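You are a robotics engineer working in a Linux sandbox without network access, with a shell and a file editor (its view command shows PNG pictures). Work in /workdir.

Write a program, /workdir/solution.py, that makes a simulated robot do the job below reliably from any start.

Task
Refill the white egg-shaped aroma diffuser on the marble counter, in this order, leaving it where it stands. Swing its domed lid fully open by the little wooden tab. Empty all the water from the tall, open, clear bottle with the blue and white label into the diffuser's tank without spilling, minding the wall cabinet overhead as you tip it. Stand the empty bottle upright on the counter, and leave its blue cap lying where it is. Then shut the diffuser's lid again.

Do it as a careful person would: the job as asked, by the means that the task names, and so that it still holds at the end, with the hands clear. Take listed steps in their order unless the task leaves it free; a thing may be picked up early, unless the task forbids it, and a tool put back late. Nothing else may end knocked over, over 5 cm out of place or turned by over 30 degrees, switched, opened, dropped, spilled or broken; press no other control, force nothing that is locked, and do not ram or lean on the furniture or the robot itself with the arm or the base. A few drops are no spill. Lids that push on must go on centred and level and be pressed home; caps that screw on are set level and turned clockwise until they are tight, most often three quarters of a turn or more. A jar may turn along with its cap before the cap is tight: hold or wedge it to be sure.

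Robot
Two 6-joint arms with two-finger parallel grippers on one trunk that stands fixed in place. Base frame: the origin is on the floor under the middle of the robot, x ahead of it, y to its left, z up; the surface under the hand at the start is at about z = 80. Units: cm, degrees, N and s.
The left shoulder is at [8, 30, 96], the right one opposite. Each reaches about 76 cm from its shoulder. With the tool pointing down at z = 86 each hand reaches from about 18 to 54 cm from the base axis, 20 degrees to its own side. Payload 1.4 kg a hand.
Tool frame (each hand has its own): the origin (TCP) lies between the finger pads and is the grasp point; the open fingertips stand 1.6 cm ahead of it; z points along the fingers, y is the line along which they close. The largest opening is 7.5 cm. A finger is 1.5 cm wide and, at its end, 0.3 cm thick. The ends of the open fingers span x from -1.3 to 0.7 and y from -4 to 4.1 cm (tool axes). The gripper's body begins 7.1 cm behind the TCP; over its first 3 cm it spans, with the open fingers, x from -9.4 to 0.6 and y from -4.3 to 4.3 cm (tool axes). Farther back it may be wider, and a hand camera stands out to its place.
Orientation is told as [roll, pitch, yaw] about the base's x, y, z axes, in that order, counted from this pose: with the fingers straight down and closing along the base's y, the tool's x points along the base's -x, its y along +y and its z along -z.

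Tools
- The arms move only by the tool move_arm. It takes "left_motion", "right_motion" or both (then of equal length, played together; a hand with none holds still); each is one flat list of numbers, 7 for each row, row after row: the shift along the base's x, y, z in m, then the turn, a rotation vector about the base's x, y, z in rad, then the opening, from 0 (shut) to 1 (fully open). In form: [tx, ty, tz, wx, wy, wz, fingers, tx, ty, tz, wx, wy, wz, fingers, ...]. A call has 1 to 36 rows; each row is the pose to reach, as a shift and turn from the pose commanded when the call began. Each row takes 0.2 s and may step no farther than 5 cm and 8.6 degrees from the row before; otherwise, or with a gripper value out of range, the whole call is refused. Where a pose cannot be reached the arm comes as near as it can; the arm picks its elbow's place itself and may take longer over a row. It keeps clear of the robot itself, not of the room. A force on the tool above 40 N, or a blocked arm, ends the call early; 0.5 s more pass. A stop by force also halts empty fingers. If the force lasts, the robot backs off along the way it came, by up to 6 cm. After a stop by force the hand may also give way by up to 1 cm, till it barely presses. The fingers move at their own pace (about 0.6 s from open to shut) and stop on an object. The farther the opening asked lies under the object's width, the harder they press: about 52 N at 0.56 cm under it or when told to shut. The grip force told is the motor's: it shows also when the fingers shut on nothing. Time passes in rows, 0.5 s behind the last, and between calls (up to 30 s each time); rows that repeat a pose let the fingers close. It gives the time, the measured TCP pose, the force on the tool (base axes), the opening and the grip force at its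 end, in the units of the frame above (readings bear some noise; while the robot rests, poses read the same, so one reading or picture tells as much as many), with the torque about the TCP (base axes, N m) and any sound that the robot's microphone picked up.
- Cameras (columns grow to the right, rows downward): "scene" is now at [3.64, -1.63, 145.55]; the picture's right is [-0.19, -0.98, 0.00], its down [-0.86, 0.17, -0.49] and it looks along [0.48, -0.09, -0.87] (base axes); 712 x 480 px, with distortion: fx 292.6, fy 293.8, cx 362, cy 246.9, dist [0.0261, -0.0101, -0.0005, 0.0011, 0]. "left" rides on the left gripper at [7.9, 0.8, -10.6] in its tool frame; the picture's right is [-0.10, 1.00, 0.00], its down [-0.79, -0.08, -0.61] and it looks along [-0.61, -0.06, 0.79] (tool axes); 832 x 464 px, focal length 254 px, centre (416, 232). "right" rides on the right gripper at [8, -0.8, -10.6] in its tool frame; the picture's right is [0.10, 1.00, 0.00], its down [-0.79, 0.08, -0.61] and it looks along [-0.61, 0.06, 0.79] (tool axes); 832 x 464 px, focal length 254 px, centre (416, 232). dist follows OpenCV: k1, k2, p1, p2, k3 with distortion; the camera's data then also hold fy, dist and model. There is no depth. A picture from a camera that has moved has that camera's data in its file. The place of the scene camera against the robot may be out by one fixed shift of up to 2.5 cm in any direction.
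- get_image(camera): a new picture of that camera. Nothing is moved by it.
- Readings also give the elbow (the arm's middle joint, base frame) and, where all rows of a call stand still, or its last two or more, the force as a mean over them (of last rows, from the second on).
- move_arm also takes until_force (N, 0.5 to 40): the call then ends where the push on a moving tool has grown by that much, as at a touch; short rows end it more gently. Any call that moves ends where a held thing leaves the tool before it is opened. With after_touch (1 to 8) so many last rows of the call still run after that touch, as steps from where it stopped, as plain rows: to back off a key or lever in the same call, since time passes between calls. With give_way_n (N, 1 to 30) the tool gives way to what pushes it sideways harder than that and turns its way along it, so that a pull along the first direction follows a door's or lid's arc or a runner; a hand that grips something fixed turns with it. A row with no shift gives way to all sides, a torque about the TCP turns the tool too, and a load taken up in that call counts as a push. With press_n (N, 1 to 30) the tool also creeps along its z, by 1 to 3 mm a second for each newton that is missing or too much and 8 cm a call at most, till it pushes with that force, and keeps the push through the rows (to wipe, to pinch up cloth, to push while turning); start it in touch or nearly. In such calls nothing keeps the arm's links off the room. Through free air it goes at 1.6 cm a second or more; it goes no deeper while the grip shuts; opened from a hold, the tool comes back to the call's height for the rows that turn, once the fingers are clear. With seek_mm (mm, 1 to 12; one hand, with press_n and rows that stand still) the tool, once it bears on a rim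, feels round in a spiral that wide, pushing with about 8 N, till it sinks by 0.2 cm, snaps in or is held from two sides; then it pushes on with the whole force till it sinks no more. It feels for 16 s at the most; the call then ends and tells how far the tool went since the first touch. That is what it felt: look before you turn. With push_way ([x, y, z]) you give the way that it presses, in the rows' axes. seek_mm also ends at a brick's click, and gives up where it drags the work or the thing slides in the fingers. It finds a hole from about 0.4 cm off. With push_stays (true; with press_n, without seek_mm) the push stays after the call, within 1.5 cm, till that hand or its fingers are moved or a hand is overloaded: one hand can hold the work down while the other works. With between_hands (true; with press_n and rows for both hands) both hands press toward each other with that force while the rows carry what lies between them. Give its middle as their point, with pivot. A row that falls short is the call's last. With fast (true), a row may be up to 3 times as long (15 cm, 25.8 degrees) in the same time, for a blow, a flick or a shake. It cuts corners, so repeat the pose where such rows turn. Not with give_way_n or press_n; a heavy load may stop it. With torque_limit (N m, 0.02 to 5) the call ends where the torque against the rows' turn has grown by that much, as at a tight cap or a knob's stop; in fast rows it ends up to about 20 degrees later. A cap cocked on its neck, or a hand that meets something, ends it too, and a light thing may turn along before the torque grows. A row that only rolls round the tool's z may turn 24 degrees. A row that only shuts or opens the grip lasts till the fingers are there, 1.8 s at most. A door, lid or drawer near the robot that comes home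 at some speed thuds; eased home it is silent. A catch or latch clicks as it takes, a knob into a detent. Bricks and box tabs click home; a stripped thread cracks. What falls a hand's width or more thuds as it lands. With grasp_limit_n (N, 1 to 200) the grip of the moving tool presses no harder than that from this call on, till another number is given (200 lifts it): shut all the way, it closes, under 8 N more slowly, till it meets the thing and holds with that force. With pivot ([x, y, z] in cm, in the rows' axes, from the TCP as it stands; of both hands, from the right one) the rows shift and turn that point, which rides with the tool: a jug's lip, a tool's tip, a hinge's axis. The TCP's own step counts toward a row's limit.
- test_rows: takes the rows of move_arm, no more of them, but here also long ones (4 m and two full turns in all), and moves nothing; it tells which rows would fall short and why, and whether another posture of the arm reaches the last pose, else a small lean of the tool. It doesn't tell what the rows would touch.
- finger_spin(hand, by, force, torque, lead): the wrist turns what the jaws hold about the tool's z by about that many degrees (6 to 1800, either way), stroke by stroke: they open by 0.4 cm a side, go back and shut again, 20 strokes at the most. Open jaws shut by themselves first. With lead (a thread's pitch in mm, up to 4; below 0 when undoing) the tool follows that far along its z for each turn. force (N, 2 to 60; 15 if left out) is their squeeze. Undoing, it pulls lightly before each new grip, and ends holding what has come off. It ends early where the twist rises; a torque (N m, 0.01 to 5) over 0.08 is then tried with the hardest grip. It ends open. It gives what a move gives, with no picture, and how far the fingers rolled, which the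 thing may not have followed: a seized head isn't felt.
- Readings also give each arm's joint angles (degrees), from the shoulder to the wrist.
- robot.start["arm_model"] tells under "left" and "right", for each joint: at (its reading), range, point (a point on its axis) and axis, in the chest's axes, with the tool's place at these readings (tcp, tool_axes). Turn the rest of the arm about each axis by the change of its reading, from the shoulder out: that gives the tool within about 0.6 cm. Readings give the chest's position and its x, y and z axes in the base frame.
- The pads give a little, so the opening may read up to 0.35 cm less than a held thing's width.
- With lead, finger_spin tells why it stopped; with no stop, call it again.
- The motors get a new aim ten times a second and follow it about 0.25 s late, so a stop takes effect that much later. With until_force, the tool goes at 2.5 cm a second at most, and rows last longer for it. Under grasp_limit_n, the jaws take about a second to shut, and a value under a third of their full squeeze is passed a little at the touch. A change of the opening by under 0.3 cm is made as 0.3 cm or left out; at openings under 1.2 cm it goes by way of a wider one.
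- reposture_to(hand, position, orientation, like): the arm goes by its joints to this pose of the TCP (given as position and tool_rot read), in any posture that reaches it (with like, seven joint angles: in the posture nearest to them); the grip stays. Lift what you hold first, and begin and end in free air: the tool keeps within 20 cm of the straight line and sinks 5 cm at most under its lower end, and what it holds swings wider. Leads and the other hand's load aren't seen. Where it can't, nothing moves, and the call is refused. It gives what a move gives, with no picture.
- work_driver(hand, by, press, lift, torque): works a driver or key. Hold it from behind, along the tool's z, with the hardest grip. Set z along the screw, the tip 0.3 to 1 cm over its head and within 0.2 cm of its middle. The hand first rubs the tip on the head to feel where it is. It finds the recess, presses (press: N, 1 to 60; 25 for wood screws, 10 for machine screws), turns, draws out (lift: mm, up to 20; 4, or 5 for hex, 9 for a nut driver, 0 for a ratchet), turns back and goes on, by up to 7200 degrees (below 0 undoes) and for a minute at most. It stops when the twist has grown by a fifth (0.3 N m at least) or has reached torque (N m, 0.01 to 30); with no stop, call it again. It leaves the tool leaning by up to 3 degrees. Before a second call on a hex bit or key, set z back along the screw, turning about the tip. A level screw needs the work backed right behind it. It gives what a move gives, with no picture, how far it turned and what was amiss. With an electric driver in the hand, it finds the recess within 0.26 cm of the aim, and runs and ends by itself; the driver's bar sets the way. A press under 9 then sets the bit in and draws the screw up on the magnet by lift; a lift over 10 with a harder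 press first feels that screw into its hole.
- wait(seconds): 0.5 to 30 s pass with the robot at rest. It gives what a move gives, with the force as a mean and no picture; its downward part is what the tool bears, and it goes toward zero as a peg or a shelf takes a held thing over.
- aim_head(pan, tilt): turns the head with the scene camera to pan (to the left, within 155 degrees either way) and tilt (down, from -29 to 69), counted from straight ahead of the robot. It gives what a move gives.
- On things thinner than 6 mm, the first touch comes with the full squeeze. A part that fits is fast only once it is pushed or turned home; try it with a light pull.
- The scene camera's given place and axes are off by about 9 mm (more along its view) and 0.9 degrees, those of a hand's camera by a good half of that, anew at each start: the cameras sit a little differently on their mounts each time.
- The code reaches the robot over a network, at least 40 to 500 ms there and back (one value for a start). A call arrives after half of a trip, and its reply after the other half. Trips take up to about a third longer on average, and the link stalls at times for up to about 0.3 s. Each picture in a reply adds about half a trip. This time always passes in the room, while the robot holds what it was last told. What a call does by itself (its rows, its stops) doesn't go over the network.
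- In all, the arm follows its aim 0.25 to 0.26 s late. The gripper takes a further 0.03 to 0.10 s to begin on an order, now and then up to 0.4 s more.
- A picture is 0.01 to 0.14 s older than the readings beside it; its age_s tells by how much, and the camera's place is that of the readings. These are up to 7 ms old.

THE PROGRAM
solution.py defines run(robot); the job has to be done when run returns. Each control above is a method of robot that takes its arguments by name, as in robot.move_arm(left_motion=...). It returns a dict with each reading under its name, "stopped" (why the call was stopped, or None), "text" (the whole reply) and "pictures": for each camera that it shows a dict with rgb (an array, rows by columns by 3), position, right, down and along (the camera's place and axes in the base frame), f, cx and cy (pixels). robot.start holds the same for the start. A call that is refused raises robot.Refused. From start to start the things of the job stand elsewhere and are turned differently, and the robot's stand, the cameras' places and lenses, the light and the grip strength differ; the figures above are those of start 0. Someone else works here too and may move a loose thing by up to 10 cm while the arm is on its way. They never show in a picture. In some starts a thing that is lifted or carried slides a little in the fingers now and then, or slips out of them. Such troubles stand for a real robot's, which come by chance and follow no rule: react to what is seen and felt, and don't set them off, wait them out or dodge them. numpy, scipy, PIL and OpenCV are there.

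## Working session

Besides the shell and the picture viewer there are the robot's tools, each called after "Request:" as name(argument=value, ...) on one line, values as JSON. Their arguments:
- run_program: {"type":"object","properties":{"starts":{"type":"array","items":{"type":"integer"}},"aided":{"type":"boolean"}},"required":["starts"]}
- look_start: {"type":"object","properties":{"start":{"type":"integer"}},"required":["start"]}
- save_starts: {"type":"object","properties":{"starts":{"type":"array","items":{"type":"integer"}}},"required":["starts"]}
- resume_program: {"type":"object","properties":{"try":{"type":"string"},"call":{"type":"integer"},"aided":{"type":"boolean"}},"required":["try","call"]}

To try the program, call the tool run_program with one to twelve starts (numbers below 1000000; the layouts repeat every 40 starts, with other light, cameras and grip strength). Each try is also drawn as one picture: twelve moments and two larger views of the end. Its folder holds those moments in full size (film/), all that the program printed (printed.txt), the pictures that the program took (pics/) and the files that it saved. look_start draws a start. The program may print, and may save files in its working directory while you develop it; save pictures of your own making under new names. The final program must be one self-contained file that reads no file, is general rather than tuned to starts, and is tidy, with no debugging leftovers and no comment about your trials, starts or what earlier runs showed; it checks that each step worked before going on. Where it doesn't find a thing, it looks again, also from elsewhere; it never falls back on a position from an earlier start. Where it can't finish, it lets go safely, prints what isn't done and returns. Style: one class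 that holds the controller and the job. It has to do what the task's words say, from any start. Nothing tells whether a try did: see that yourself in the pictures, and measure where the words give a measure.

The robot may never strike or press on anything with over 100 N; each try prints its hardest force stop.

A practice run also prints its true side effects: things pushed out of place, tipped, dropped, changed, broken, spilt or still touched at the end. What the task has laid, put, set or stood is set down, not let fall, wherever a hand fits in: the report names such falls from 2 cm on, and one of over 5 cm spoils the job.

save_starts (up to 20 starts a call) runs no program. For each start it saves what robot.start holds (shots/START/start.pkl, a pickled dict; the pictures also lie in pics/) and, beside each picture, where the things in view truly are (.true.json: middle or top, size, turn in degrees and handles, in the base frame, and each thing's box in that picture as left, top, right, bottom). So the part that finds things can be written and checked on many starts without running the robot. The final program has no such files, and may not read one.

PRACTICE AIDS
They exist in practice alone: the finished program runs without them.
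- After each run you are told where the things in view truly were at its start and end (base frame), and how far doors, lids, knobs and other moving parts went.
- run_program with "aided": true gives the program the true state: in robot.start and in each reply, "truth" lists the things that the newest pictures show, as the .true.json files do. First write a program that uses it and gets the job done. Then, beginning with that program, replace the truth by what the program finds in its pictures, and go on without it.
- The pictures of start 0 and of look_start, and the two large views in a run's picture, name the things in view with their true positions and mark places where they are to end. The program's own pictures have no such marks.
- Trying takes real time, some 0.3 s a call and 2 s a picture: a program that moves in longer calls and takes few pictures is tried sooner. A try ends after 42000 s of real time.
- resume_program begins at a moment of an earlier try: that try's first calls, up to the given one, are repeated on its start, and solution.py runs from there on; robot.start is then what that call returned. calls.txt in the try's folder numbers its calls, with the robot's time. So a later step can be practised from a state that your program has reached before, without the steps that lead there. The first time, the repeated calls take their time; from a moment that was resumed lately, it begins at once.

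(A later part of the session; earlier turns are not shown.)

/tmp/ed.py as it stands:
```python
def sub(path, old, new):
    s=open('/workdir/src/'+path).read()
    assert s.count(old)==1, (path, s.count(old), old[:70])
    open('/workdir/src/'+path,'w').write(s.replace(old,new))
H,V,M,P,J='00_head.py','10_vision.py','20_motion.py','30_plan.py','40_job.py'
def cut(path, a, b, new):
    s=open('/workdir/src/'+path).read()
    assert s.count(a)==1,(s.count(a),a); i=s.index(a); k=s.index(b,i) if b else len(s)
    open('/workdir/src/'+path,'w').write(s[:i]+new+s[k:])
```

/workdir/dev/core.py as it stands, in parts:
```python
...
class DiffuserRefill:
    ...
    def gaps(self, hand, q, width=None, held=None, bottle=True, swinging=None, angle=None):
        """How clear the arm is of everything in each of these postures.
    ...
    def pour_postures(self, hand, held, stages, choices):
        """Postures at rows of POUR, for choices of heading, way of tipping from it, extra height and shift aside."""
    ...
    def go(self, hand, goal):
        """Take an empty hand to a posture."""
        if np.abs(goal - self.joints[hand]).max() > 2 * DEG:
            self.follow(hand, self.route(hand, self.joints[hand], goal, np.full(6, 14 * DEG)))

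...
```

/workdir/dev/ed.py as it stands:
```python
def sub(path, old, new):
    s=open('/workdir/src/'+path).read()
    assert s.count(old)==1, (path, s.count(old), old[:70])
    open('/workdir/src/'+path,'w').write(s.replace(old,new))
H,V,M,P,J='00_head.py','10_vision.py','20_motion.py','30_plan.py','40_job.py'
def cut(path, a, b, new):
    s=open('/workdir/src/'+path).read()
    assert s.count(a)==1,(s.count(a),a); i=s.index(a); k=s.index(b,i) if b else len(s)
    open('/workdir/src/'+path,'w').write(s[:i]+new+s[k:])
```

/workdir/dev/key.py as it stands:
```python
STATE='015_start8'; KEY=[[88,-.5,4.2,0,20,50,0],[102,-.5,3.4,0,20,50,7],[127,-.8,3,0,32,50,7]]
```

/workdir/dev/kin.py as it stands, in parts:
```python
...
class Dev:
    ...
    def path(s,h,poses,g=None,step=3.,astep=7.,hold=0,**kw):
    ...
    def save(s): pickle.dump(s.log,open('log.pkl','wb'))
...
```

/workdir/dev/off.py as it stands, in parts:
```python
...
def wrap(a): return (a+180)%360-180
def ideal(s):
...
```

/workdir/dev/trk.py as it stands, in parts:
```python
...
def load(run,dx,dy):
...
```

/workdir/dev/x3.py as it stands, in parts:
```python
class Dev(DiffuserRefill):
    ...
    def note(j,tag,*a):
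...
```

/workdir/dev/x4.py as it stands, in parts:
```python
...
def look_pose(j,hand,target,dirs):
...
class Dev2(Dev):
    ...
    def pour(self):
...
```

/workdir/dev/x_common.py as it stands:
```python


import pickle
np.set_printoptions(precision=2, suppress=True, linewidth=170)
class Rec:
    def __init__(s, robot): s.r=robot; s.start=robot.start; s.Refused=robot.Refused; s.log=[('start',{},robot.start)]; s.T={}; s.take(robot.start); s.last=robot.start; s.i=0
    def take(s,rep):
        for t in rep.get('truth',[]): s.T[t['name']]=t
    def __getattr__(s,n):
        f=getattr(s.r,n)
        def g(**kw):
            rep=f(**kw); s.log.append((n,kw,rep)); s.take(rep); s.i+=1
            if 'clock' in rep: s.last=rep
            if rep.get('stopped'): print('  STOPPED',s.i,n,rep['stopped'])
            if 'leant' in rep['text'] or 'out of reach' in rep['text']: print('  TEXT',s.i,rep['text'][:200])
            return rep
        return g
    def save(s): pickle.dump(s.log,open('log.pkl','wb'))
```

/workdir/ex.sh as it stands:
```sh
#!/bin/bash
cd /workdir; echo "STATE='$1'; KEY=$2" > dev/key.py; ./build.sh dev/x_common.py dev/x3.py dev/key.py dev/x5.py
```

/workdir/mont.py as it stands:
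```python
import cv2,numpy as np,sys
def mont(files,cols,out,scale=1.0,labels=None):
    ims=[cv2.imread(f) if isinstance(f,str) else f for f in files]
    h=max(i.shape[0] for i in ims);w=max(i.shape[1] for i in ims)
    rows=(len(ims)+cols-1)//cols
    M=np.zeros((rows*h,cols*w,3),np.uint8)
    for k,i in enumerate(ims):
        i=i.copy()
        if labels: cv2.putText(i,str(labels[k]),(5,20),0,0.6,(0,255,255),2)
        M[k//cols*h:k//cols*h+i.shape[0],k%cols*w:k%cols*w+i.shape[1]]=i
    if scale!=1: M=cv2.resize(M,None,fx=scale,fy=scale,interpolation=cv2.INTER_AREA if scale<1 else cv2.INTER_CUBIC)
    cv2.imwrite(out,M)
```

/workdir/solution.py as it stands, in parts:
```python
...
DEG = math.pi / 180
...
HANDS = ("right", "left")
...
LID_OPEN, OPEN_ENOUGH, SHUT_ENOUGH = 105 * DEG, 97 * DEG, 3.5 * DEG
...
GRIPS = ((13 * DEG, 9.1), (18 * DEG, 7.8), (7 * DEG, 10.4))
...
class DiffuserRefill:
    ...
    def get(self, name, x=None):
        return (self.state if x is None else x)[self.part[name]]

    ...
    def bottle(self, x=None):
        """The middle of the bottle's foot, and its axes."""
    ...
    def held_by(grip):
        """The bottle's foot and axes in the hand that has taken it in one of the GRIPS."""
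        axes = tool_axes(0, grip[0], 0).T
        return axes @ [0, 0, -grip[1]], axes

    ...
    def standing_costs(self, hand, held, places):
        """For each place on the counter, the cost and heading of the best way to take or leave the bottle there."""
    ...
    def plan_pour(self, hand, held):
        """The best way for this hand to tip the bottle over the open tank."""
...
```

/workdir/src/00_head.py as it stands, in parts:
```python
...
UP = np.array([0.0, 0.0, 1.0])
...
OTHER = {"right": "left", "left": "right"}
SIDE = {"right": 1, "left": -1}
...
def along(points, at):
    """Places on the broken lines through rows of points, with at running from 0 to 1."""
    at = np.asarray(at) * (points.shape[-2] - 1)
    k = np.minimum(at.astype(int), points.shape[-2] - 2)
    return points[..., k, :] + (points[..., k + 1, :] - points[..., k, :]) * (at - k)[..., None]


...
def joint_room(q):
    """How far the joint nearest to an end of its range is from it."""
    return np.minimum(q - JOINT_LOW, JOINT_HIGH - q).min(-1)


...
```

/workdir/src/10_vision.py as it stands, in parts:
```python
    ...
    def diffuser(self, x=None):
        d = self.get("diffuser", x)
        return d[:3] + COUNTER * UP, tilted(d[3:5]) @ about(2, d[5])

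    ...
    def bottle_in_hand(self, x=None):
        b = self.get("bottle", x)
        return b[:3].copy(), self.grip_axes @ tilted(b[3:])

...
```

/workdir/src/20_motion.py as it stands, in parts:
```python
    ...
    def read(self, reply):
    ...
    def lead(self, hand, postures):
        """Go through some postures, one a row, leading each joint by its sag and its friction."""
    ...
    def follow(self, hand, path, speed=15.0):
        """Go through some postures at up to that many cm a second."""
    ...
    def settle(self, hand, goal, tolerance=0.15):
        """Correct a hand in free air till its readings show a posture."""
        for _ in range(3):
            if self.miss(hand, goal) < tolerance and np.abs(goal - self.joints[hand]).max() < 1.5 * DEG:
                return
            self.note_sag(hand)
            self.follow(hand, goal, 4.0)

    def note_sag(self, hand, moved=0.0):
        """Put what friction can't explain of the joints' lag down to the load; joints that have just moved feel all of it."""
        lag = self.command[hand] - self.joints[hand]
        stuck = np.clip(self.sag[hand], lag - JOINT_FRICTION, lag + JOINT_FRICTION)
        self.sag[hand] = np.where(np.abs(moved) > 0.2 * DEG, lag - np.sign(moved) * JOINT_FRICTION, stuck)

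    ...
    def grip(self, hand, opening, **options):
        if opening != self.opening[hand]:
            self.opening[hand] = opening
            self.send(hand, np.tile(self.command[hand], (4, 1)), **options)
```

```bash
cd /workdir; du -sh runs/021*; ls runs/021_start33/pics | head -8; grep -v "^\[[0-9]*\] \(track\|lid search\)" runs/021_start33/notes.txt | cut -c1-200
```

```text
75M	runs/021_start22
84M	runs/021_start26
76M	runs/021_start33
82M	runs/021_start9
000_left.json
000_left.png
000_right.json
000_right.png
000_scene.json
000_scene.png
002_scene.json
002_scene.png
[2] search scene bottle 92/113 tab 0/0 
[2] search scene diffuser 28/29 tab 6/6 
[12] survey r 0 lid -0.0 /0 D [63.4, -10.2, 85.5] 0 / [ 64.1 -10.5] B [39.6, -14.1, 89.4] 0 / [ 39.9 -14.1  89.4] 0 w 0.0  wall 75.7 -51.0
[12] plan left 2.8 [[-40.0, 8.0, -48.0], [-56.0, 8.0, -24.0]]
[17] close in l 0 lid -0.0 /0 D [63.5, -10.1, 85.5] 0 / [ 63.7 -10.6] B [39.6, -14.1, 89.4] 0 / [ 39.6 -14.2  89.4] 0 w 0.0 miss [ 0.1 -0.2  0.1] 
[22] close in l 0 lid -0.0 /0 D [63.5, -10.1, 85.5] 0 / [ 63.7 -10.7] B [39.6, -14.1, 89.4] 0 / [ 39.6 -14.3  89.4] 0 w 0.0 miss [ 0.   0.3 -0. ] 
[27] close in l 0 lid -0.0 /0 D [63.5, -10.2, 85.5] 0 / [ 63.5 -10.6] B [39.6, -14.1, 89.4] 0 / [ 39.6 -14.3  89.4] 0 w 0.0 miss [0.3 0.  0.1] 
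[32] close in l 0 lid -0.0 /0 D [63.4, -10.2, 85.5] 0 / [ 63.5 -10.6] B [39.6, -14.1, 89.4] 0 / [ 39.6 -14.3  89.4] 0 w 0.0 miss [0.  0.1 0.1] 
[33] push l 0 lid 1.9 /0 D [63.2, -10.4, 85.7] 3 / [ 63.5 -10.6] B [39.6, -14.1, 89.4] 0 / [ 39.6 -14.3  89.4] 0 w 0.0 miss [-0.3 -0.1 -0.9] 
[34] push l 0 lid 8.4 /0 D [63.5, -10.4, 85.5] 0 / [ 63.5 -10.6] B [39.6, -14.1, 89.4] 0 / [ 39.6 -14.3  89.4] 0 w 0.0 miss [-0.  -0.1  0. ] 
[35] push l 0 lid 10.6 /9 D [63.3, -10.4, 85.7] 2 / [ 63.5 -10.6] B [39.6, -14.1, 89.4] 0 / [ 39.6 -14.3  89.4] 0 w 0.0 miss [ 0.  -0.  -0.9] 
[36] push l 0 lid 16.4 /9 D [63.4, -10.4, 85.6] 1 / [ 63.5 -10.6] B [39.6, -14.1, 89.4] 0 / [ 39.6 -14.3  89.4] 0 w 0.0 miss [-0.1  0.1 -0.1] 
[37] push l 0 lid 33.0 /18 D [63.6, -10.5, 85.5] 0 / [ 63.5 -10.6] B [39.6, -14.1, 89.4] 0 / [ 39.6 -14.3  89.4] 0 w 0.0 miss [-0.1 -0.2  0.7] 
[38] push l 0 lid 29.7 /18 D [63.6, -10.5, 85.5] 0 / [ 63.5 -10.6] B [39.6, -14.1, 89.4] 0 / [ 39.6 -14.3  89.4] 0 w 0.0 miss [ 0.2 -0.1  0.1] 
[39] push l 0 lid 21.4 /27 D [63.1, -10.2, 85.8] 4 / [ 63.5 -10.6] B [39.6, -14.1, 89.4] 0 / [ 39.6 -14.3  89.4] 0 w 0.0 miss [ 0.   0.5 -1.9] 
[40] push l 0 lid 41.0 /27 D [63.8, -10.3, 85.5] 0 / [ 63.5 -10.6] B [39.6, -14.1, 89.4] 0 / [ 39.6 -14.3  89.4] 0 w 0.0 miss [-0.1 -0.1  0.6] 
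[41] push l 0 lid 40.9 /36 D [63.6, -10.3, 85.7] 2 / [ 63.5 -10.6] B [39.6, -14.1, 89.4] 0 / [ 39.6 -14.3  89.4] 0 w 0.0 miss [ 0.3  0.  -0.4] 
[42] push l 0 lid 50.4 /45 D [63.4, -10.3, 85.8] 4 / [ 63.5 -10.6] B [39.6, -14.1, 89.4] 0 / [ 39.6 -14.3  89.4] 0 w 0.0 miss [-0.2  0.  -0.3] 
[43] push l 0 lid 63.8 /54 D [63.5, -10.2, 85.7] 2 / [ 63.5 -10.6] B [39.6, -14.1, 89.4] 0 / [ 39.6 -14.3  89.4] 0 w 0.0 miss [ 0.  -0.1 -0.1] 
[44] push l 0 lid 74.9 /63 D [63.3, -10.0, 85.6] 1 / [ 63.5 -10.6] B [39.6, -14.1, 89.4] 0 / [ 39.6 -14.3  89.4] 0 w 0.0 miss [-0.3 -0.  -0.1] 
[45] push l 0 lid 84.1 /72 D [63.2, -9.9, 85.5] 0 / [ 63.5 -10.6] B [39.6, -14.1, 89.4] 0 / [ 39.6 -14.3  89.4] 0 w 0.0 miss [-0.1 -0.1 -0.2] 
[46] push l 0 lid 93.9 /81 D [63.1, -9.9, 85.5] 0 / [ 63.5 -10.6] B [39.6, -14.1, 89.4] 0 / [ 39.6 -14.3  89.4] 0 w 0.0 miss [-0.1 -0.3 -0.2] 
[47] push l 0 lid 100.9 /90 D [63.1, -9.9, 85.5] 0 / [ 63.5 -10.6] B [39.6, -14.1, 89.4] 0 / [ 39.6 -14.3  89.4] 0 w 0.0 miss [ 0.  -0.  -0.1] 
[48] push l 0 lid 105.0 /99 D [63.0, -10.0, 85.6] 1 / [ 63.5 -10.6] B [39.6, -14.1, 89.4] 0 / [ 39.6 -14.3  89.4] 0 w 0.0 miss [0.3 0.3 0.2] 
[55] survey r 0 lid 105.0 /101 D [63.0, -10.0, 85.5] 0 / [ 63.2 -10.4] B [39.6, -14.1, 89.4] 0 / [ 39.6 -14.3  89.4] 0 w 0.0  wall 75.2 -51.5
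[55] plan right 5.9 (array([8.9, 0. , 2. ]), 60)
[61] close in r 0 lid 105.0 /102 D [63.0, -10.0, 85.5] 0 / [ 63.2 -10.2] B [39.6, -14.1, 89.4] 0 / [ 39.7 -14.2  89.4] 0 w 7.49 miss [-0.1  0.   0.1] 
[63] close in r 0 lid 105.0 /102 D [63.0, -10.0, 85.5] 0 / [ 63.2 -10.1] B [39.6, -14.1, 89.4] 0 / [ 39.7 -14.2  89.4] 0 w 7.49 miss [ 0.2 -0.2 -0. ] 
[69] lifted r 0 lid 105.0 /101 D [63.0, -10.0, 85.5] 0 / [ 63.1 -10.1] B [39.5, -13.4, 93.2] 1 / [ 39.7 -14.2  93.2] 1 w 6.34  
[70] plan  4.6 [[-20.0, -70.0, 2.0, 0.0], [-50.0, -40.0, 4.0, 0.0], [-30.0, -40.0, 6.0, 2.0]]
[79] pour r 44 lid 105.0 /102 D [63.0, -10.0, 85.5] 0 / [ 63.2 -10.2] B [65.3, 0.9, 97.3] 42 / [64.9  0.7 97.4] 43 w 6.34 miss [-0.1 -0.1  0.1] 
[86] pour r 68 lid 105.0 /102 D [63.0, -10.0, 85.5] 0 / [ 63.2 -10.1] B [65.4, 0.8, 95.9] 67 / [65.   0.9 95.9] 68 w 6.34 miss [0.  0.1 0.3] 
[88] pour r 127 lid 105.0 /102 D [63.0, -10.0, 85.5] 0 / [ 63.2 -10.1] B [62.7, -1.8, 106.5] 125 / [ 62.1  -2.2 107. ] 126 w 6.32 miss [ 0.5 -0.2  1.3] 
[99] down r 0 lid 105.0 /102 D [63.0, -10.0, 85.5] 0 / [ 63.1 -10.1] B [39.8, -13.4, 89.5] 2 / [ 39.9 -14.2  89.3] 1 w 6.32  
[102] stood r 0 lid 105.0 /102 D [63.0, -10.0, 85.5] 0 / [ 63.1 -10.4] B [40.0, -13.2, 89.4] 0 / [ 40.1 -13.6  89.4] 0 w 7.49  
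[108] survey r 0 lid 105.0 /102 D [63.0, -10.0, 85.5] 0 / [ 63.1 -10.4] B [40.0, -13.2, 89.4] 0 / [ 40.1 -13.5  89.4] 0 w 0.0  wall 75.0 -51.0
[108] plan left 0.0 [[-64.0, 24.0, 60.0], [-64.0, 24.0, 60.0]]
[113] close in l 0 lid 105.0 /102 D [63.0, -10.0, 85.5] 0 / [ 63.3 -11.5] B [40.0, -13.2, 89.4] 0 / [ 40.1 -13.5  89.4] 0 w 0.0 miss [ 0.  -0.2  0.1] 
[115] close in l 0 lid 105.0 /102 D [63.0, -10.0, 85.5] 0 / [ 63.2 -11.6] B [40.0, -13.2, 89.4] 0 / [ 40.1 -13.5  89.4] 0 w 0.0 miss [ 0.2  0.2 -0. ] 
[117] close in l 0 lid 105.0 /102 D [63.0, -10.0, 85.5] 0 / [ 63.1 -11.6] B [40.0, -13.2, 89.4] 0 / [ 40.1 -13.5  89.4] 0 w 0.0 miss [ 0.1 -0.2 -0. ] 
[122] close in l 0 lid 105.0 /102 D [63.0, -10.0, 85.5] 0 / [ 63.2 -11.1] B [40.0, -13.2, 89.4] 0 / [ 40.1 -13.5  89.4] 0 w 0.0 miss [-0.1 -0.6  0.5] 
[123] push l 0 lid 98.2 /102 D [63.0, -9.9, 85.5] 0 / [ 63.2 -11.1] B [40.0, -13.2, 89.4] 0 / [ 40.1 -13.5  89.4] 0 w 0.0 miss [-0.1 -0.1  0.5] 
[124] push l 0 lid 89.4 /94 D [63.0, -9.9, 85.5] 0 / [ 63.2 -11.1] B [40.0, -13.2, 89.4] 0 / [ 40.1 -13.5  89.4] 0 w 0.0 miss [-0.1 -0.1  0.1] 
[125] push l 0 lid 79.5 /85 D [63.0, -9.9, 85.5] 0 / [ 63.2 -11.1] B [40.0, -13.2, 89.4] 0 / [ 40.1 -13.5  89.4] 0 w 0.0 miss [-0.   0.  -0.1] 
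[126] push l 0 lid 70.3 /76 D [63.0, -9.9, 85.5] 0 / [ 63.2 -11.1] B [40.0, -13.2, 89.4] 0 / [ 40.1 -13.5  89.4] 0 w 0.0 miss [0.1 0.1 0.2] 
[127] push l 0 lid 60.7 /67 D [63.0, -9.9, 85.5] 0 / [ 63.2 -11.1] B [40.0, -13.2, 89.4] 0 / [ 40.1 -13.5  89.4] 0 w 0.0 miss [0.1 0.  0. ] 
[128] push l 0 lid 52.4 /59 D [63.0, -9.9, 85.5] 0 / [ 63.2 -11.1] B [40.0, -13.2, 89.4] 0 / [ 40.1 -13.5  89.4] 0 w 0.0 miss [ 0.  -0.1  0.1] 
[129] push l 0 lid 42.3 /50 D [63.0, -9.9, 85.5] 0 / [ 63.2 -11.1] B [40.0, -13.2, 89.4] 0 / [ 40.1 -13.5  89.4] 0 w 0.0 miss [0.1 0.1 0.1] 
[130] push l 0 lid 33.3 /41 D [63.0, -9.9, 85.5] 0 / [ 63.2 -11.1] B [40.0, -13.2, 89.4] 0 / [ 40.1 -13.5  89.4] 0 w 0.0 miss [-0.1 -0.1 -0. ] 
[131] push l 0 lid 25.1 /32 D [63.0, -9.9, 85.5] 0 / [ 63.2 -11.1] B [40.0, -13.2, 89.4] 0 / [ 40.1 -13.5  89.4] 0 w 0.0 miss [0.1 0.  0.2] 
[132] push l 0 lid 16.9 /23 D [63.0, -9.9, 85.5] 0 / [ 63.2 -11.1] B [40.0, -13.2, 89.4] 0 / [ 40.1 -13.5  89.4] 0 w 0.0 miss [0.1 0.1 0.4] 
[133] push l 0 lid 1.1 /15 D [63.0, -9.9, 85.5] 0 / [ 63.2 -11.1] B [40.0, -13.2, 89.4] 0 / [ 40.1 -13.5  89.4] 0 w 0.0 miss [-0.   0.1 -0.7] 
[134] push l 0 lid 1.0 /15 D [63.0, -9.9, 85.5] 0 / [ 63.2 -11.1] B [40.0, -13.2, 89.4] 0 / [ 40.1 -13.5  89.4] 0 w 0.0 miss [ 0.1 -0.   0.2] 
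[135] push l 0 lid -0.0 /6 D [63.1, -9.9, 85.5] 0 / [ 63.2 -11.1] B [40.0, -13.2, 89.4] 0 / [ 40.1 -13.5  89.4] 0 w 0.0 miss [ 0.  -0.3  0.6] 
[143] survey r 0 lid -0.0 /-0 D [63.1, -9.9, 85.5] 0 / [ 63.1 -10.4] B [40.0, -13.2, 89.4] 0 / [ 40.1 -13.5  89.4] 0 w 0.0  wall 74.9 -51.0
```

View /workdir/runs/021_start33/film.png

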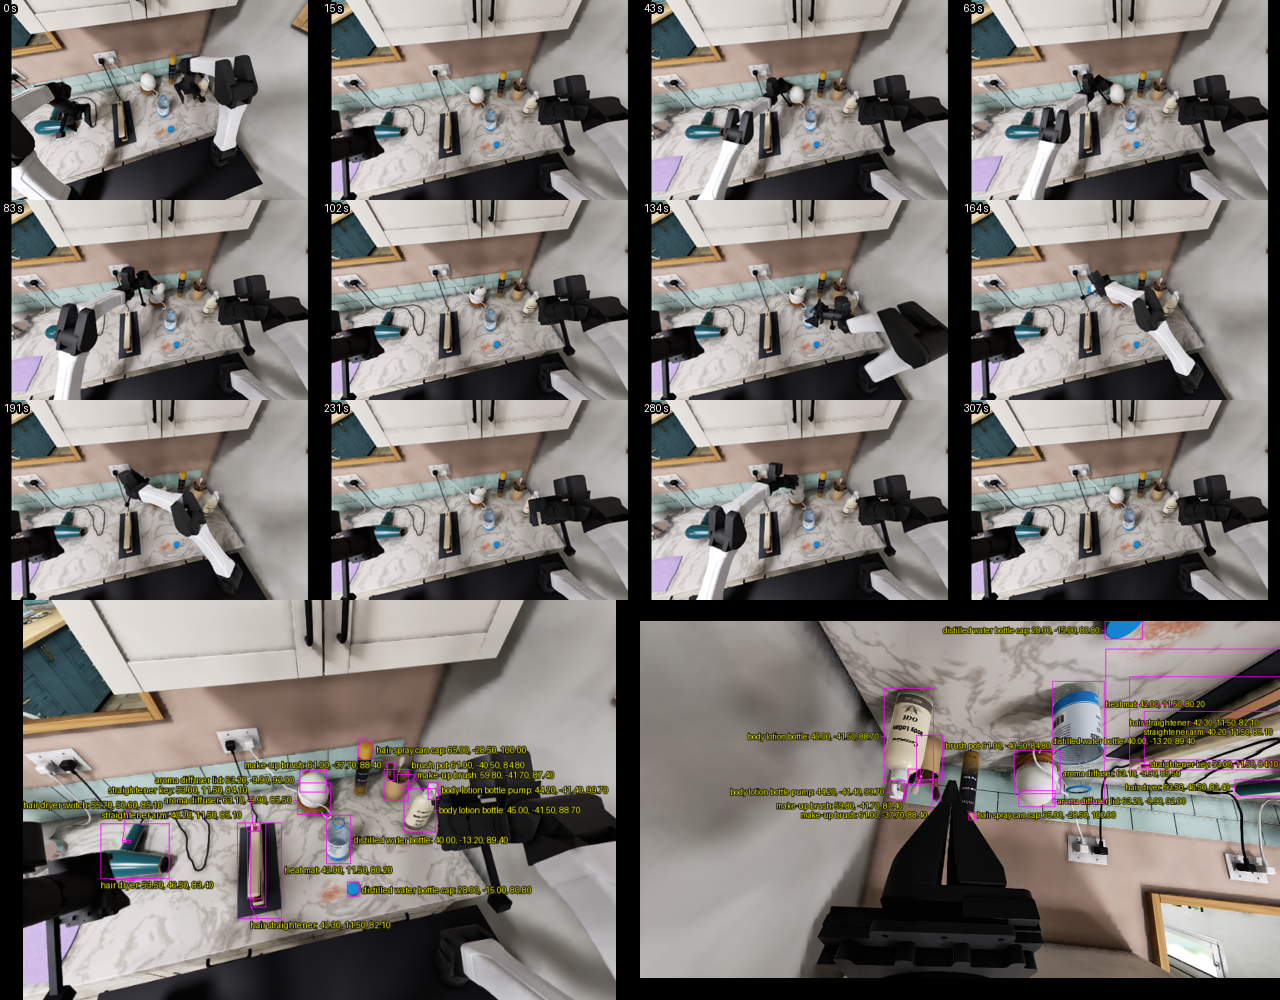

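```bash
cd /workdir && ls -l --time-style=full-iso runs/021*/notes.txt solution.py | cut -c24-; cat > dev/p5.py <<'EOF'
from off import *
for s in map(int,sys.argv[1:]):
    j,T=ideal(s); j.state[j.part['lid']]=LID_OPEN; out='%2d D%s tab %4d B%s w%.0f'%(s,j.get('diffuser')[:2].round(),wrap(j.get('diffuser')[5]/DEG),j.get('bottle')[:2].round(),j.get('wall')[0])
    for h in HANDS:
      R=[]
      for g in GRIPS:
        held=j.held_by(g); (c,),(hd,)=j.standing_costs(h,held,j.bottle()[0][None,:2])
        p=j.plan_pour(h,held); R.append((p.cost+min(c,60),c,p,g))
      _,c,p,g=min(R,key=lambda r:r[0])
      out+=' |%s g%d %s+%s'%(h[0],round(g[0]/DEG),'X' if c>50 else '%.0f'%c,'X' if p.cost>50 else '%.1f h%d..%d s%d..%d e%.0f..%.0f a%.0f'%(p.cost,*(p.choices[[7,10],0]/DEG).round(),*(p.choices[[7,10],1]/DEG).round(),*p.choices[[7,10],2],np.abs(p.choices[7:,3]).max()))
    print(out,flush=True)
EOF
(python3 dev/p5.py $(seq 0 19) > /tmp/a.txt &  python3 dev/p5.py $(seq 20 39) > /tmp/b.txt; wait); cat /tmp/a.txt /tmp/b.txt; for s in 22 9 26; do grep "plan  \|pour r\|SETB" runs/021_start$s/notes.txt | cut -c1-200; done
```

```text
t  9535 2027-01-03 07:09:46.537025677 +0000 runs/021_start22/notes.txt
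t 11939 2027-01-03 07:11:21.776533663 +0000 runs/021_start26/notes.txt
t  9525 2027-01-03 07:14:01.247281856 +0000 runs/021_start33/notes.txt
t 12246 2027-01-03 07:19:30.464502683 +0000 runs/021_start9/notes.txt
t 78273 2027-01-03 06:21:47.338746368 +0000 solution.py
 0 D[ 54. -24.] tab -127 B[56. -8.] w80 |r g13 1+1.6 h20..-10 s-50..-40 e2..0 a0 |l g7 1+X
 1 D[ 69. -16.] tab   66 B[ 47. -14.] w75 |r g13 1+3.0 h-30..-30 s-50..-40 e2..6 a2 |l g7 1+X
 2 D[ 56. -16.] tab  113 B[ 32. -11.] w80 |r g13 2+1.6 h-20..-30 s-50..-40 e2..1 a0 |l g7 1+1.7 h-70..-70 s-60..-50 e2..0 a2
 3 D[ 49. -13.] tab -149 B[36.  1.] w75 |r g13 1+1.4 h0..0 s-50..-40 e2..0 a0 |l g13 X+1.5 h-10..0 s50..40 e2..0 a0
 4 D[67. -9.] tab  118 B[ 40. -12.] w80 |r g13 2+1.7 h-10..-30 s-50..-40 e2..0 a0 |l g7 1+2.2 h-50..-50 s-60..-60 e1..0 a2
 5 D[ 69. -11.] tab  -68 B[ 53. -15.] w80 |r g13 1+2.4 h30..40 s50..50 e1..2 a2 |l g13 1+X
 6 D[ 61. -10.] tab   77 B[44. -4.] w75 |r g13 1+2.3 h-40..-40 s-40..-30 e2..4 a0 |l g13 1+1.8 h-40..-40 s-60..-60 e2..2 a0
 7 D[ 68. -10.] tab  -96 B[48.  0.] w75 |r g7 1+2.4 h-10..0 s70..70 e1..2 a2 |l g13 1+X
 8 D[60. -7.] tab -172 B[ 41. -15.] w75 |r g13 1+1.4 h-10..-10 s-50..-40 e2..0 a0 |l g7 1+1.5 h-10..-10 s60..50 e2..1 a0
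 9 D[ 58. -16.] tab -158 B[ 42. -26.] w75 |r g13 1+1.4 h40..40 s50..40 e1..0 a0 |l g7 1+1.7 h-30..-30 s60..60 e2..2 a0
10 D[ 71. -10.] tab  -76 B[40. -5.] w80 |r g13 2+2.4 h10..30 s60..60 e2..2 a2 |l g7 1+X
11 D[ 66. -14.] tab   36 B[36. -1.] w75 |r g13 1+3.5 h-50..-30 s-40..-40 e2..6 a2 |l g7 X+X
12 D[ 58. -24.] tab  -23 B[ 43. -19.] w80 |r g13 1+4.4 h70..70 s20..20 e1..1 a2 |l g13 1+X
13 D[ 73. -20.] tab  146 B[ 44. -17.] w80 |r g13 1+1.5 h-20..-20 s-50..-50 e2..1 a0 |l g7 1+X
14 D[ 57. -15.] tab  174 B[33. -5.] w75 |r g13 2+1.4 h-20..-20 s-50..-40 e2..0 a0 |l g18 7+2.0 h-30..-40 s60..60 e2..1 a2
15 D[ 69. -20.] tab   98 B[35. -7.] w80 |r g7 X+1.8 h-30..-20 s-60..-50 e2..2 a0 |l g7 1+X
16 D[ 67. -14.] tab  -80 B[ 36. -19.] w75 |r g13 2+2.8 h10..20 s50..60 e1..1 a2 |l g13 1+X
17 D[57. -8.] tab  -81 B[42. -8.] w75 |r g13 1+1.8 h30..50 s50..50 e2..0 a2 |l g13 1+2.3 h0..0 s70..100 e4..4 a0
18 D[72. -6.] tab  -88 B[ 36. -11.] w80 |r g7 X+1.9 h30..30 s60..60 e2..2 a2 |l g7 1+X
19 D[56. -7.] tab   12 B[41. -8.] w75 |r g13 1+3.2 h-40..-50 s-90..-90 e4..4 a0 |l g13 1+2.8 h-80..-80 s-50..-40 e2..4 a2
20 D[67. -8.] tab -102 B[52. -8.] w80 |r g7 1+1.5 h50..50 s50..50 e1..1 a0 |l g7 1+3.0 h-10..-10 s70..100 e4..4 a2
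21 D[64. -8.] tab -128 B[41. -8.] w75 |r g7 1+1.5 h30..10 s-60..-50 e2..1 a0 |l g7 1+2.0 h-20..-20 s60..60 e2..2 a0
22 D[ 65. -13.] tab  165 B[ 38. -12.] w80 |r g13 2+1.5 h-10..-20 s-50..-40 e2..0 a0 |l g7 1+2.4 h-30..-30 s-70..-70 e1..0 a2
23 D[ 56. -10.] tab  -90 B[40. -6.] w75 |r g13 1+1.6 h40..70 s50..40 e2..0 a0 |l g13 1+2.3 h0..0 s70..100 e4..4 a0
24 D[ 64. -11.] tab  -40 B[ 43. -18.] w75 |r g18 2+4.1 h20..40 s50..50 e6..6 a2 |l g18 1+X
25 D[ 62. -15.] tab  -59 B[ 44. -14.] w75 |r g18 2+3.0 h30..30 s40..50 e1..6 a0 |l g13 1+X
26 D[ 48. -16.] tab -170 B[46. -4.] w75 |r g13 1+1.4 h-10..-10 s-50..-40 e2..0 a0 |l g13 1+1.7 h-20..0 s50..40 e1..0 a0
27 D[ 59. -18.] tab   11 B[ 30. -10.] w80 |r g18 2+2.7 h-60..-60 s-80..-90 e4..2 a0 |l g13 1+3.2 h-50..-60 s-80..-100 e4..4 a2
28 D[67. -8.] tab   73 B[ 35. -15.] w75 |r g13 2+2.8 h-10..0 s-70..-100 e4..4 a2 |l g7 1+2.6 h-20..-20 s-70..-70 e1..4 a2
29 D[67. -7.] tab  -82 B[ 43. -16.] w75 |r g13 1+2.6 h-10..0 s70..70 e2..4 a0 |l g13 1+3.1 h-20..-10 s80..100 e4..4 a2
30 D[ 54. -20.] tab -110 B[39. -8.] w80 |r g13 2+1.5 h50..60 s50..40 e2..0 a0 |l g13 1+2.7 h-10..-20 s80..100 e4..4 a0
31 D[61. -9.] tab -172 B[ 37. -12.] w75 |r g13 1+1.4 h0..-10 s-50..-40 e2..0 a0 |l g7 1+1.5 h-10..-10 s60..50 e2..0 a2
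32 D[ 60. -16.] tab -180 B[34. -8.] w80 |r g7 X+1.4 h0..-10 s-60..-40 e2..0 a0 |l g7 1+1.7 h-30..-30 s60..60 e2..0 a2
33 D[ 63. -10.] tab   13 B[ 40. -14.] w75 |r g13 1+5.0 h-50..-20 s-40..-40 e4..6 a2 |l g13 1+X
34 D[64. -9.] tab  158 B[ 46. -13.] w80 |r g13 1+1.5 h0..-20 s-50..-40 e2..0 a0 |l g7 1+1.7 h-30..-30 s60..60 e2..0 a2
35 D[ 68. -11.] tab  134 B[ 36. -14.] w75 |r g13 1+1.5 h-10..-10 s-50..-50 e2..1 a0 |l g7 1+X
36 D[ 67. -10.] tab  -98 B[ 39. -11.] w80 |r g13 2+1.6 h20..40 s50..50 e2..1 a0 |l g13 1+X
37 D[ 63. -11.] tab -169 B[37. -9.] w75 |r g13 1+1.4 h-20..-20 s-50..-40 e2..0 a0 |l g7 1+1.9 h-20..-20 s60..60 e2..2 a0
38 D[ 59. -13.] tab   55 B[ 36. -12.] w75 |r g13 1+2.3 h-30..-40 s-70..-90 e4..4 a0 |l g7 1+1.8 h-70..-70 s-50..-50 e1..1 a0
39 D[55. -9.] tab  -76 B[43.  4.] w75 |r g13 1+1.8 h30..50 s50..50 e2..2 a0 |l g13 1+2.3 h10..20 s70..90 e4..4 a0
[60] plan  1.4 [[-10.0, -70.0, 2.0, 0.0], [-20.0, -60.0, 2.0, 0.0], [-20.0, -40.0, 0.0, 0.0]]
[68] pour r 44 lid 105.0 /104 D [65.0, -13.2, 85.5] 0 / [ 65.5 -13.2] B [64.8, -2.3, 95.1] 42 / [65.3 -2.1 95. ] 44 w 6.5 miss [-0.2  0.1 -0.3] 
[71] pour r 68 lid 105.0 /104 D [65.0, -13.2, 85.5] 0 / [ 65.5 -13.2] B [64.8, -2.7, 93.6] 66 / [65.3 -2.6 93.6] 68 w 6.47 miss [-0.1 -0.3 -0.2] 
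[73] pour r 127 lid 105.0 /104 D [65.0, -13.2, 85.5] 0 / [ 65.5 -13.2] B [62.3, -7.1, 100.8] 123 / [ 62.4  -7.1 100.8] 126 w 6.45 miss [ 0.5 -0.1  1.2] 
[59] plan  1.6 [[-30.0, 60.0, 1.0, 0.0], [-10.0, 60.0, 2.0, 0.0], [-10.0, 50.0, 0.0, 0.0]]
[101] plan  1.4 [[0.0, -60.0, 1.0, 0.0], [0.0, -60.0, 2.0, 0.0], [0.0, -40.0, 0.0, 0.0]]
[108] pour r 44 lid 105.0 /104 D [48.6, -16.8, 85.5] 0 / [ 48.5 -17. ] B [43.1, -7.5, 95.2] 42 / [43.1 -7.6 95. ] 44 w 6.43 miss [-0.  -0.1 -0.3] 
[112] pour r 68 lid 105.0 /104 D [48.6, -16.8, 85.5] 0 / [ 48.9 -17. ] B [43.5, -7.6, 93.6] 66 / [43.5 -7.6 93.5] 68 w 6.43 miss [-0.  -0.1 -0.3] 
[114] pour r 127 lid 105.0 /104 D [48.6, -16.8, 85.5] 0 / [ 48.9 -17. ] B [44.5, -12.3, 99.7] 123 / [ 44.1 -12.4  99.8] 126 w 6.4 miss [ 0.7 -0.1  0.2] 
```

```bash
cd /workdir && cat dev/snap.py dev/x4.py dev/lv2.py dev/pv.py mont.py; ls runs/021_start22/pics | tr '\n' ' ' | cut -c1-900; sed -n 66,76p runs/021_start33/calls.txt | cut -c1-100
```

```text
"snap.py run call class: the job's state at a call of a run"
import sys; sys.path.insert(0,'/workdir/dev')
from rep import *
run,n,cls=sys.argv[1],int(sys.argv[2]),sys.argv[3]
m=load(f'/workdir/runs/{run}/solution.py'); rb=Fake(run,n); j=getattr(m,cls)(rb); j.log=[]
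try: j.refill()
except End: pass
d={k:v for k,v in vars(j).items() if k not in('robot','log')}; pickle.dump(d,open(f'/workdir/dev/state_{run}.pkl','wb')); print(rb.i,j.log[-3:])

# ---- experiment: watch the pour with the left camera
SIDES=[50,60,70,80,90]; STEP=4; 
def look_pose(j,hand,target,dirs):
    "best posture for a camera looking at target"
    best=None
    for d,az,el,roll in dirs:
        v=np.array([math.cos(el)*math.cos(az),math.cos(el)*math.sin(az),-math.sin(el)])
        r=unit(np.cross(v,UP)); C=np.column_stack([r,np.cross(v,r),v])@about(2,roll); A=C@CAMERA_AXES[hand].T
        q=j.solve(hand,target-d*unit(v-0.3*C[:,1])-A@CAMERA_PLACE[hand],A); c=j.strain(hand,q[None],width=7.5)[0]+0.3*d+100*(q[4]>140*DEG)
        if best is None or c<best[0]: best=(c,q,(d,az/DEG,el/DEG,roll/DEG))
    j.say('look',best[0],best[2]); return best[1]
class Dev2(Dev):
    def plan_pour(self,hand,held):
        choices = grid(np.radians(np.arange(-80, 81, 10)), np.radians(SIDES), [0, 1, 2.2, 4, 6], [0])
        risk = 0.9 * choices[..., 2]
        layers = np.array([self.strain(hand, self.pour_postures(hand, held, stage, choices), width=2 * BOTTLE_RADIUS,
                                       held=held, angle=LID_OPEN) + risk * (1 if stage[0] > 60 * DEG else 0.1) for stage in POUR])
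        cells, cost = cheapest_path(layers, [0.2, 0.2, 0.1, 0.2])
        return SimpleNamespace(choices=choices[tuple(cells.T)], cost=cost+(100 if hand=='left' else 0))
    def pour(self):
        hand=self.holder; self.check_hold(); plan=self.plan_pour(hand,self.bottle_in_hand()); self.note('plan',plan); self.say(plan.choices/[DEG,DEG,1,1])
        postures=lambda at: self.pour_postures(hand, self.bottle_in_hand(), along(POUR, at), along(plan.choices, at))
        arm = self.arm(hand, postures([0])[0]); self.carry(arm.tcp + arm.axes @ self.bottle_in_hand()[0], plan.choices[0, 0])
        self.confirm("diffuser", hand, "scene")
        self.follow(hand,postures(np.linspace(0,.5,20)),6.0); self.settle(hand,postures([.5])[0],.3); self.check_hold()
        self.grip('left',7.5); self.go('left',look_pose(self,'left',self.diffuser()[0]+12*UP,[(d,az*DEG,el*DEG,r*DEG) for d in (19,22,25,28,32) for az in range(-100,-30,10) for el in (25,35,45) for r in range(-180,180,20)]))
        self.track(self.view('left'),'diffuser')
        at=.5
        for t in np.arange(76,129,STEP):
            new=np.interp(t*DEG,POUR[:,0],np.linspace(0,1,len(POUR)))
            self.follow(hand,postures(np.linspace(at,new,3)[1:]),3.0); at=new
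            self.robot.get_image(camera='left'); self.note('pour',hand,t,postures([at])[0]); self.note_sag(hand)
        self.read(self.robot.wait(seconds=3)); self.robot.get_image(camera='left'); self.emptied=True
        self.follow(hand, postures(np.linspace(at, 0, 41)), 9.0); self.robot.get_image(camera='left')
        raise KeyboardInterrupt
def run(robot):
    rb=Rec(robot); j=Dev2(rb); j.log=[]
    try: j.refill()
    except KeyboardInterrupt: pass
    finally: rb.save(); open('notes.txt','w').write('\n'.join(j.log)+'\n')
"one row of left pictures for each run"
import sys,pickle,re,cv2,numpy as np; sys.path.insert(0,'/workdir'); from mont import mont
ims=[];lab=[]
for run in sys.argv[1:]:
    L=pickle.load(open(f'/workdir/runs/{run}/log.pkl','rb')); P=[r['pictures']['left']['rgb'] for n,k,r in L if n=='get_image' and k['camera']=='left']
    P=(P[:3]+P[-1:]+[P[0]*0]*3)[:4] if len(P)>3 else (P+[P[0]*0]*3)[:4]
    ims+=[np.ascontiguousarray(p[45:265,306:526,::-1]) for p in P]; lab+=[run[:3],'','','']
    print(run,[re.findall(r'B \[.*?\] (\d+)',l)[0] for l in open(f'/workdir/runs/{run}/notes.txt') if ' pour ' in l])
mont(ims,4,'/workdir/v/a.png',1.8,lab)
"pictures of the pour stages of a run"
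import sys,pickle,re,cv2,numpy as np; sys.path.insert(0,'/workdir'); from mont import mont
run=sys.argv[1]; L=pickle.load(open(f'/workdir/runs/{run}/log.pkl','rb')); N=open(f'/workdir/runs/{run}/notes.txt').read().split('\n')
ims=[];lab=[]
for l in N:
    m=re.match(r'\[(\d+)\] pour (.) (\d+)',l)
    if m and int(m[3])>=80:
        i=int(m[1]); p=list(L[i][2]['pictures'].values())[0]; ims.append(np.ascontiguousarray(p['rgb'][150:,130:730,::-1])); lab.append(m[3]); last=i
i=next(k for k in range(last+1,len(L)) if L[k][0]=='get_image'); ims.append(np.ascontiguousarray(list(L[i][2]['pictures'].values())[0]['rgb'][150:,130:730,::-1])); lab.append('after')
mont([((i/255.)**0.75*255).astype('uint8') for i in ims],2,sys.argv[2],1.3,lab)
import cv2,numpy as np,sys
def mont(files,cols,out,scale=1.0,labels=None):
    ims=[cv2.imread(f) if isinstance(f,str) else f for f in files]
    h=max(i.shape[0] for i in ims);w=max(i.shape[1] for i in ims)
    rows=(len(ims)+cols-1)//cols
    M=np.zeros((rows*h,cols*w,3),np.uint8)
    for k,i in enumerate(ims):
        i=i.copy()
        if labels: cv2.putText(i,str(labels[k]),(5,20),0,0.6,(0,255,255),2)
        M[k//cols*h:k//cols*h+i.shape[0],k%cols*w:k%cols*w+i.shape[1]]=i
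    if scale!=1: M=cv2.resize(M,None,fx=scale,fy=scale,interpolation=cv2.INTER_AREA if scale<1 else cv2.INTER_CUBIC)
    cv2.imwrite(out,M)
000_left.json 000_left.png 000_right.json 000_right.png 000_scene.json 000_scene.png 002_scene.json 002_scene.png 012_scene.json 012_scene.png 013_right.json 013_right.png 014_left.json 014_left.png 017_right.json 017_right.png 023_right.json 023_right.png 029_right.json 029_right.png 032_right.json 032_right.png 054_scene.json 054_scene.png 055_right.json 055_right.png 056_left.json 056_left.png 061_right.json 061_right.png 063_right.json 063_right.png 066_right.json 066_right.png 069_right.json 069_right.png 074_right.json 074_right.png 075_right.json 075_right.png 078_right.json 078_right.png 079_right.json 079_right.png 082_right.json 082_right.png 083_scene.json 083_scene.png 088_right.json 088_right.png 089_scene.json 089_scene.png 093_right.json 093_right.png 097_right.json 097_right.png 100_right.json 100_right.png 104_right.json 104_right.png 109_right.json 109_right.png 114_sce
66 128.2 s get_image
67 131.9 s move_arm
68 133.6 s move_arm
69 133.8 s get_image
70 135.3 s get_image
71 146.6 s move_arm
72 146.9 s get_image
73 147.9 s get_image
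74 154.0 s move_arm
75 154.3 s get_image
76 155.8 s get_image
```

```bash
cd /workdir && cat > dev/pv.py <<'EOF'
"hand camera: after the lift, at the end of the pour, and after righting"
import sys,pickle,re,cv2,numpy as np; sys.path.insert(0,'/workdir'); from mont import mont
ims=[];lab=[]
for run in sys.argv[1:]:
    L=pickle.load(open(f'/workdir/runs/{run}/log.pkl','rb')); N=open(f'/workdir/runs/{run}/notes.txt').read()
    m=re.findall(r'\[(\d+)\] pour (.) 1\d\d',N)[-1]; a=int(re.findall(r'\[(\d+)\] lifted',N)[-1])
    I=[a]+[k for k in range(int(m[0]),len(L)) if L[k][0]=='get_image' and L[k][1]['camera'][0]==m[1]][:2]
    for i in I: ims.append(np.ascontiguousarray(list(L[i][2]['pictures'].values())[0]['rgb'][:,150:690,::-1])); lab.append(run+' %d'%i)
mont([((i/255.)**0.8*255).astype('uint8') for i in ims],3,'/workdir/v/a.png',0.85,lab)
EOF
python3 dev/pv.py 021_start22 021_start9 021_start33
```

```text
(no output)
```

View /workdir/v/a.png

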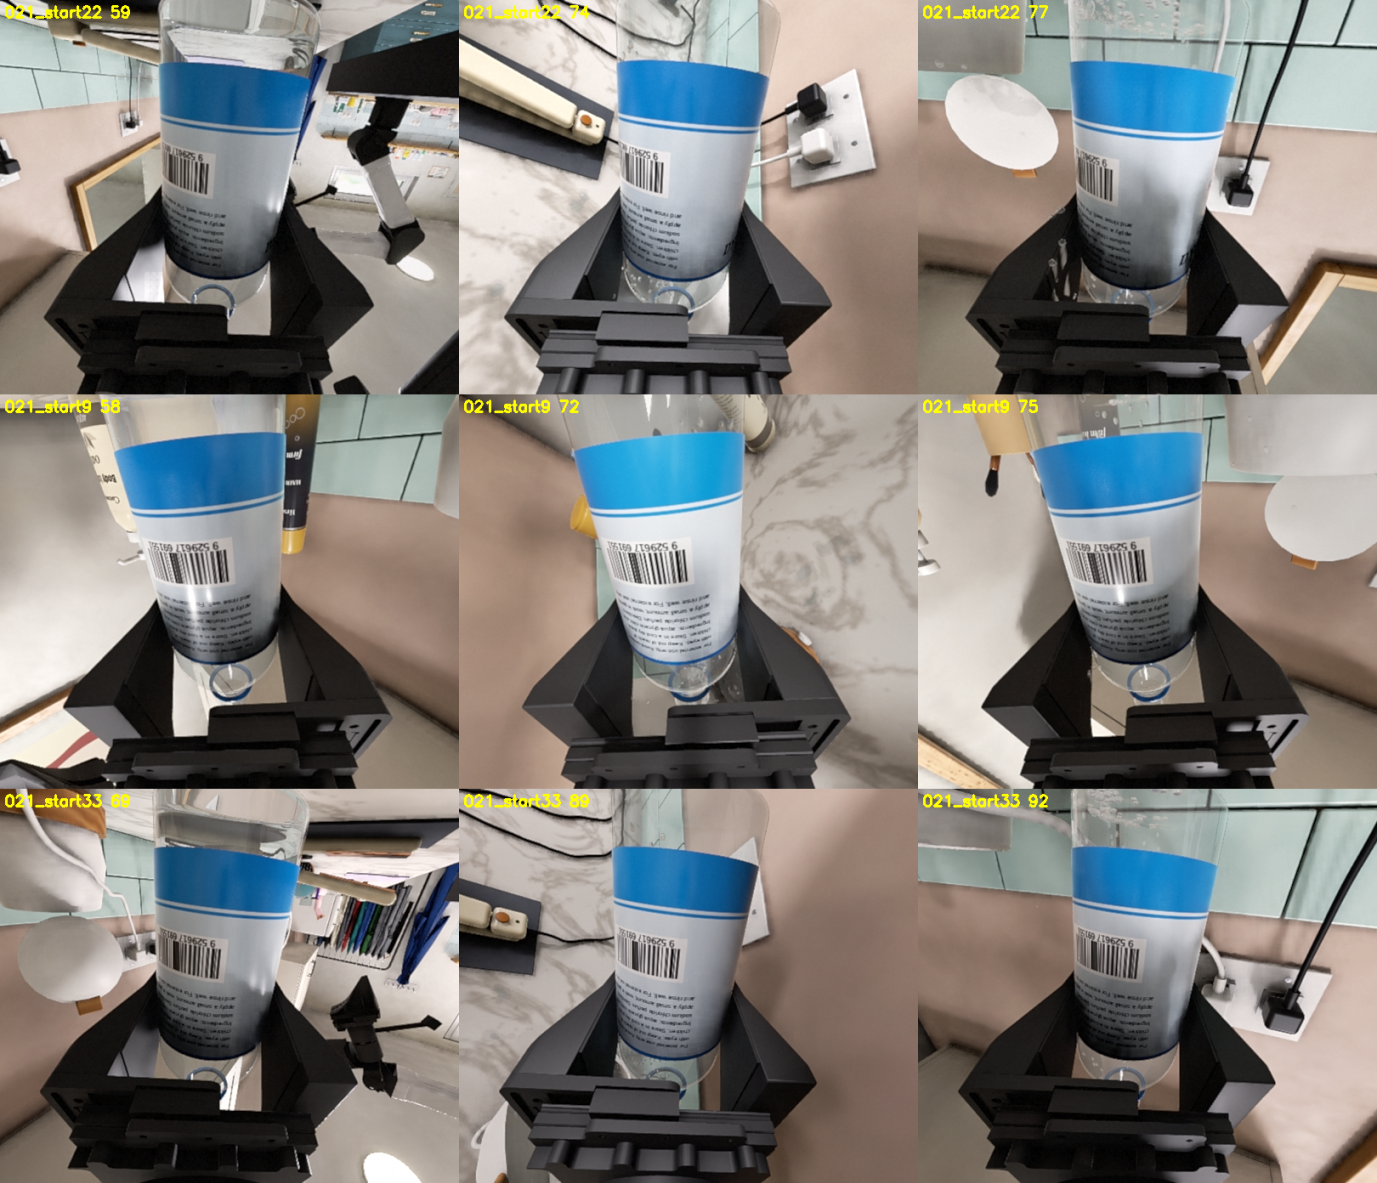

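```bash
cd /workdir && python3 dev/snap.py 021_start33 86 Dev | tail -2 | cut -c1-300; python3 - <<'EOF'
s=open('/workdir/dev/x4.py').read(); look=s[s.index('def look_pose'):s.index('class Dev2')]
open('/workdir/dev/x5.py','w').write('''
# ---- experiment: resumed pour. KEY rows: tilt, short, height, aside, heading, side, seconds to get there, picture there
'''+look+'''def run(robot):
    rb=Rec(robot); j=Dev(rb); j.log=[]; vars(j).update(pickle.load(open('/workdir/dev/state_%s.pkl'%STATE,'rb'))); j.read(robot.start); h=j.holder; o=OTHER[h]
    K=np.array(KEY,float)
    def post(k):
        return j.pour_postures(h,j.bottle_in_hand(),np.stack([k[...,0]*DEG,k[...,1],k[...,2]],-1),np.stack([k[...,4]*DEG,k[...,5]*DEG,0*k[...,0],k[...,3]],-1))
    print('gaps',j.gaps(h,post(K),width=6.8,angle=LID_OPEN).round(1),'room',(joint_room(post(K))/DEG).round())
    j.follow(h,post(K[0]),3.0); j.settle(h,post(K[0]),.25)
    j.grip(o,7.5); j.go(o,look_pose(j,o,j.diffuser()[0]+12*UP,[(d,az*DEG*SIDE[h],el*DEG,r*DEG) for d in (19,22,25,28,32) for az in range(-100,-30,10) for el in (15,25,35,45) for r in range(-180,180,20)]))
    j.note_sag(h); rows=[]
    for a,b in zip(K[:-1],K[1:]):
        n=max(1,round(b[6]/.2)); rows+=list(post(np.linspace(a,b,n+1)[1:]))
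        if b[7]: j.lead(h,np.array(rows)); rows=[]; rb.get_image(camera=o); j.note('pour',h,b[0],post(b))
    rb.wait(seconds=3); rb.get_image(camera=o); j.note('pour',h,200,post(b))
    j.follow(h,post(along(K,np.linspace(1,0,30))),9.0); rb.wait(seconds=2); rb.get_image(camera=h)
    rb.save(); open('notes.txt','w').write('\\n'.join(j.log)+'\\n')
''')
EOF
./ex.sh 021_start33 "[[68,1.7,5.2,0,-40,-50,0,0],[80,2,6.3,0,-50,-40,1,0],[92,2,6,0,-50,-40,0.8,0],[98,2.1,7,0.7,-45,-40,0.4,1],[104,2.2,8,1.5,-40,-40,0.4,1],[116,1.8,8,1.5,-30,-40,1.4,1],[127,1.4,8,1.5,-30,-40,1.4,1]]"
```

```text
88 ['[82] track scene diffuser 7/8 tab 0/1 NO', '[83] track left diffuser 66/73 tab 10/16 ', '[86] pour r 68 lid 105.0 /102 D [63.0, -10.0, 85.5] 0 / [ 63.2 -10.1] B [65.4, 0.8, 95.9] 67 / [65.   0.9 95.9] 68 w 6.34 miss [0.  0.1 0.3] ']
```

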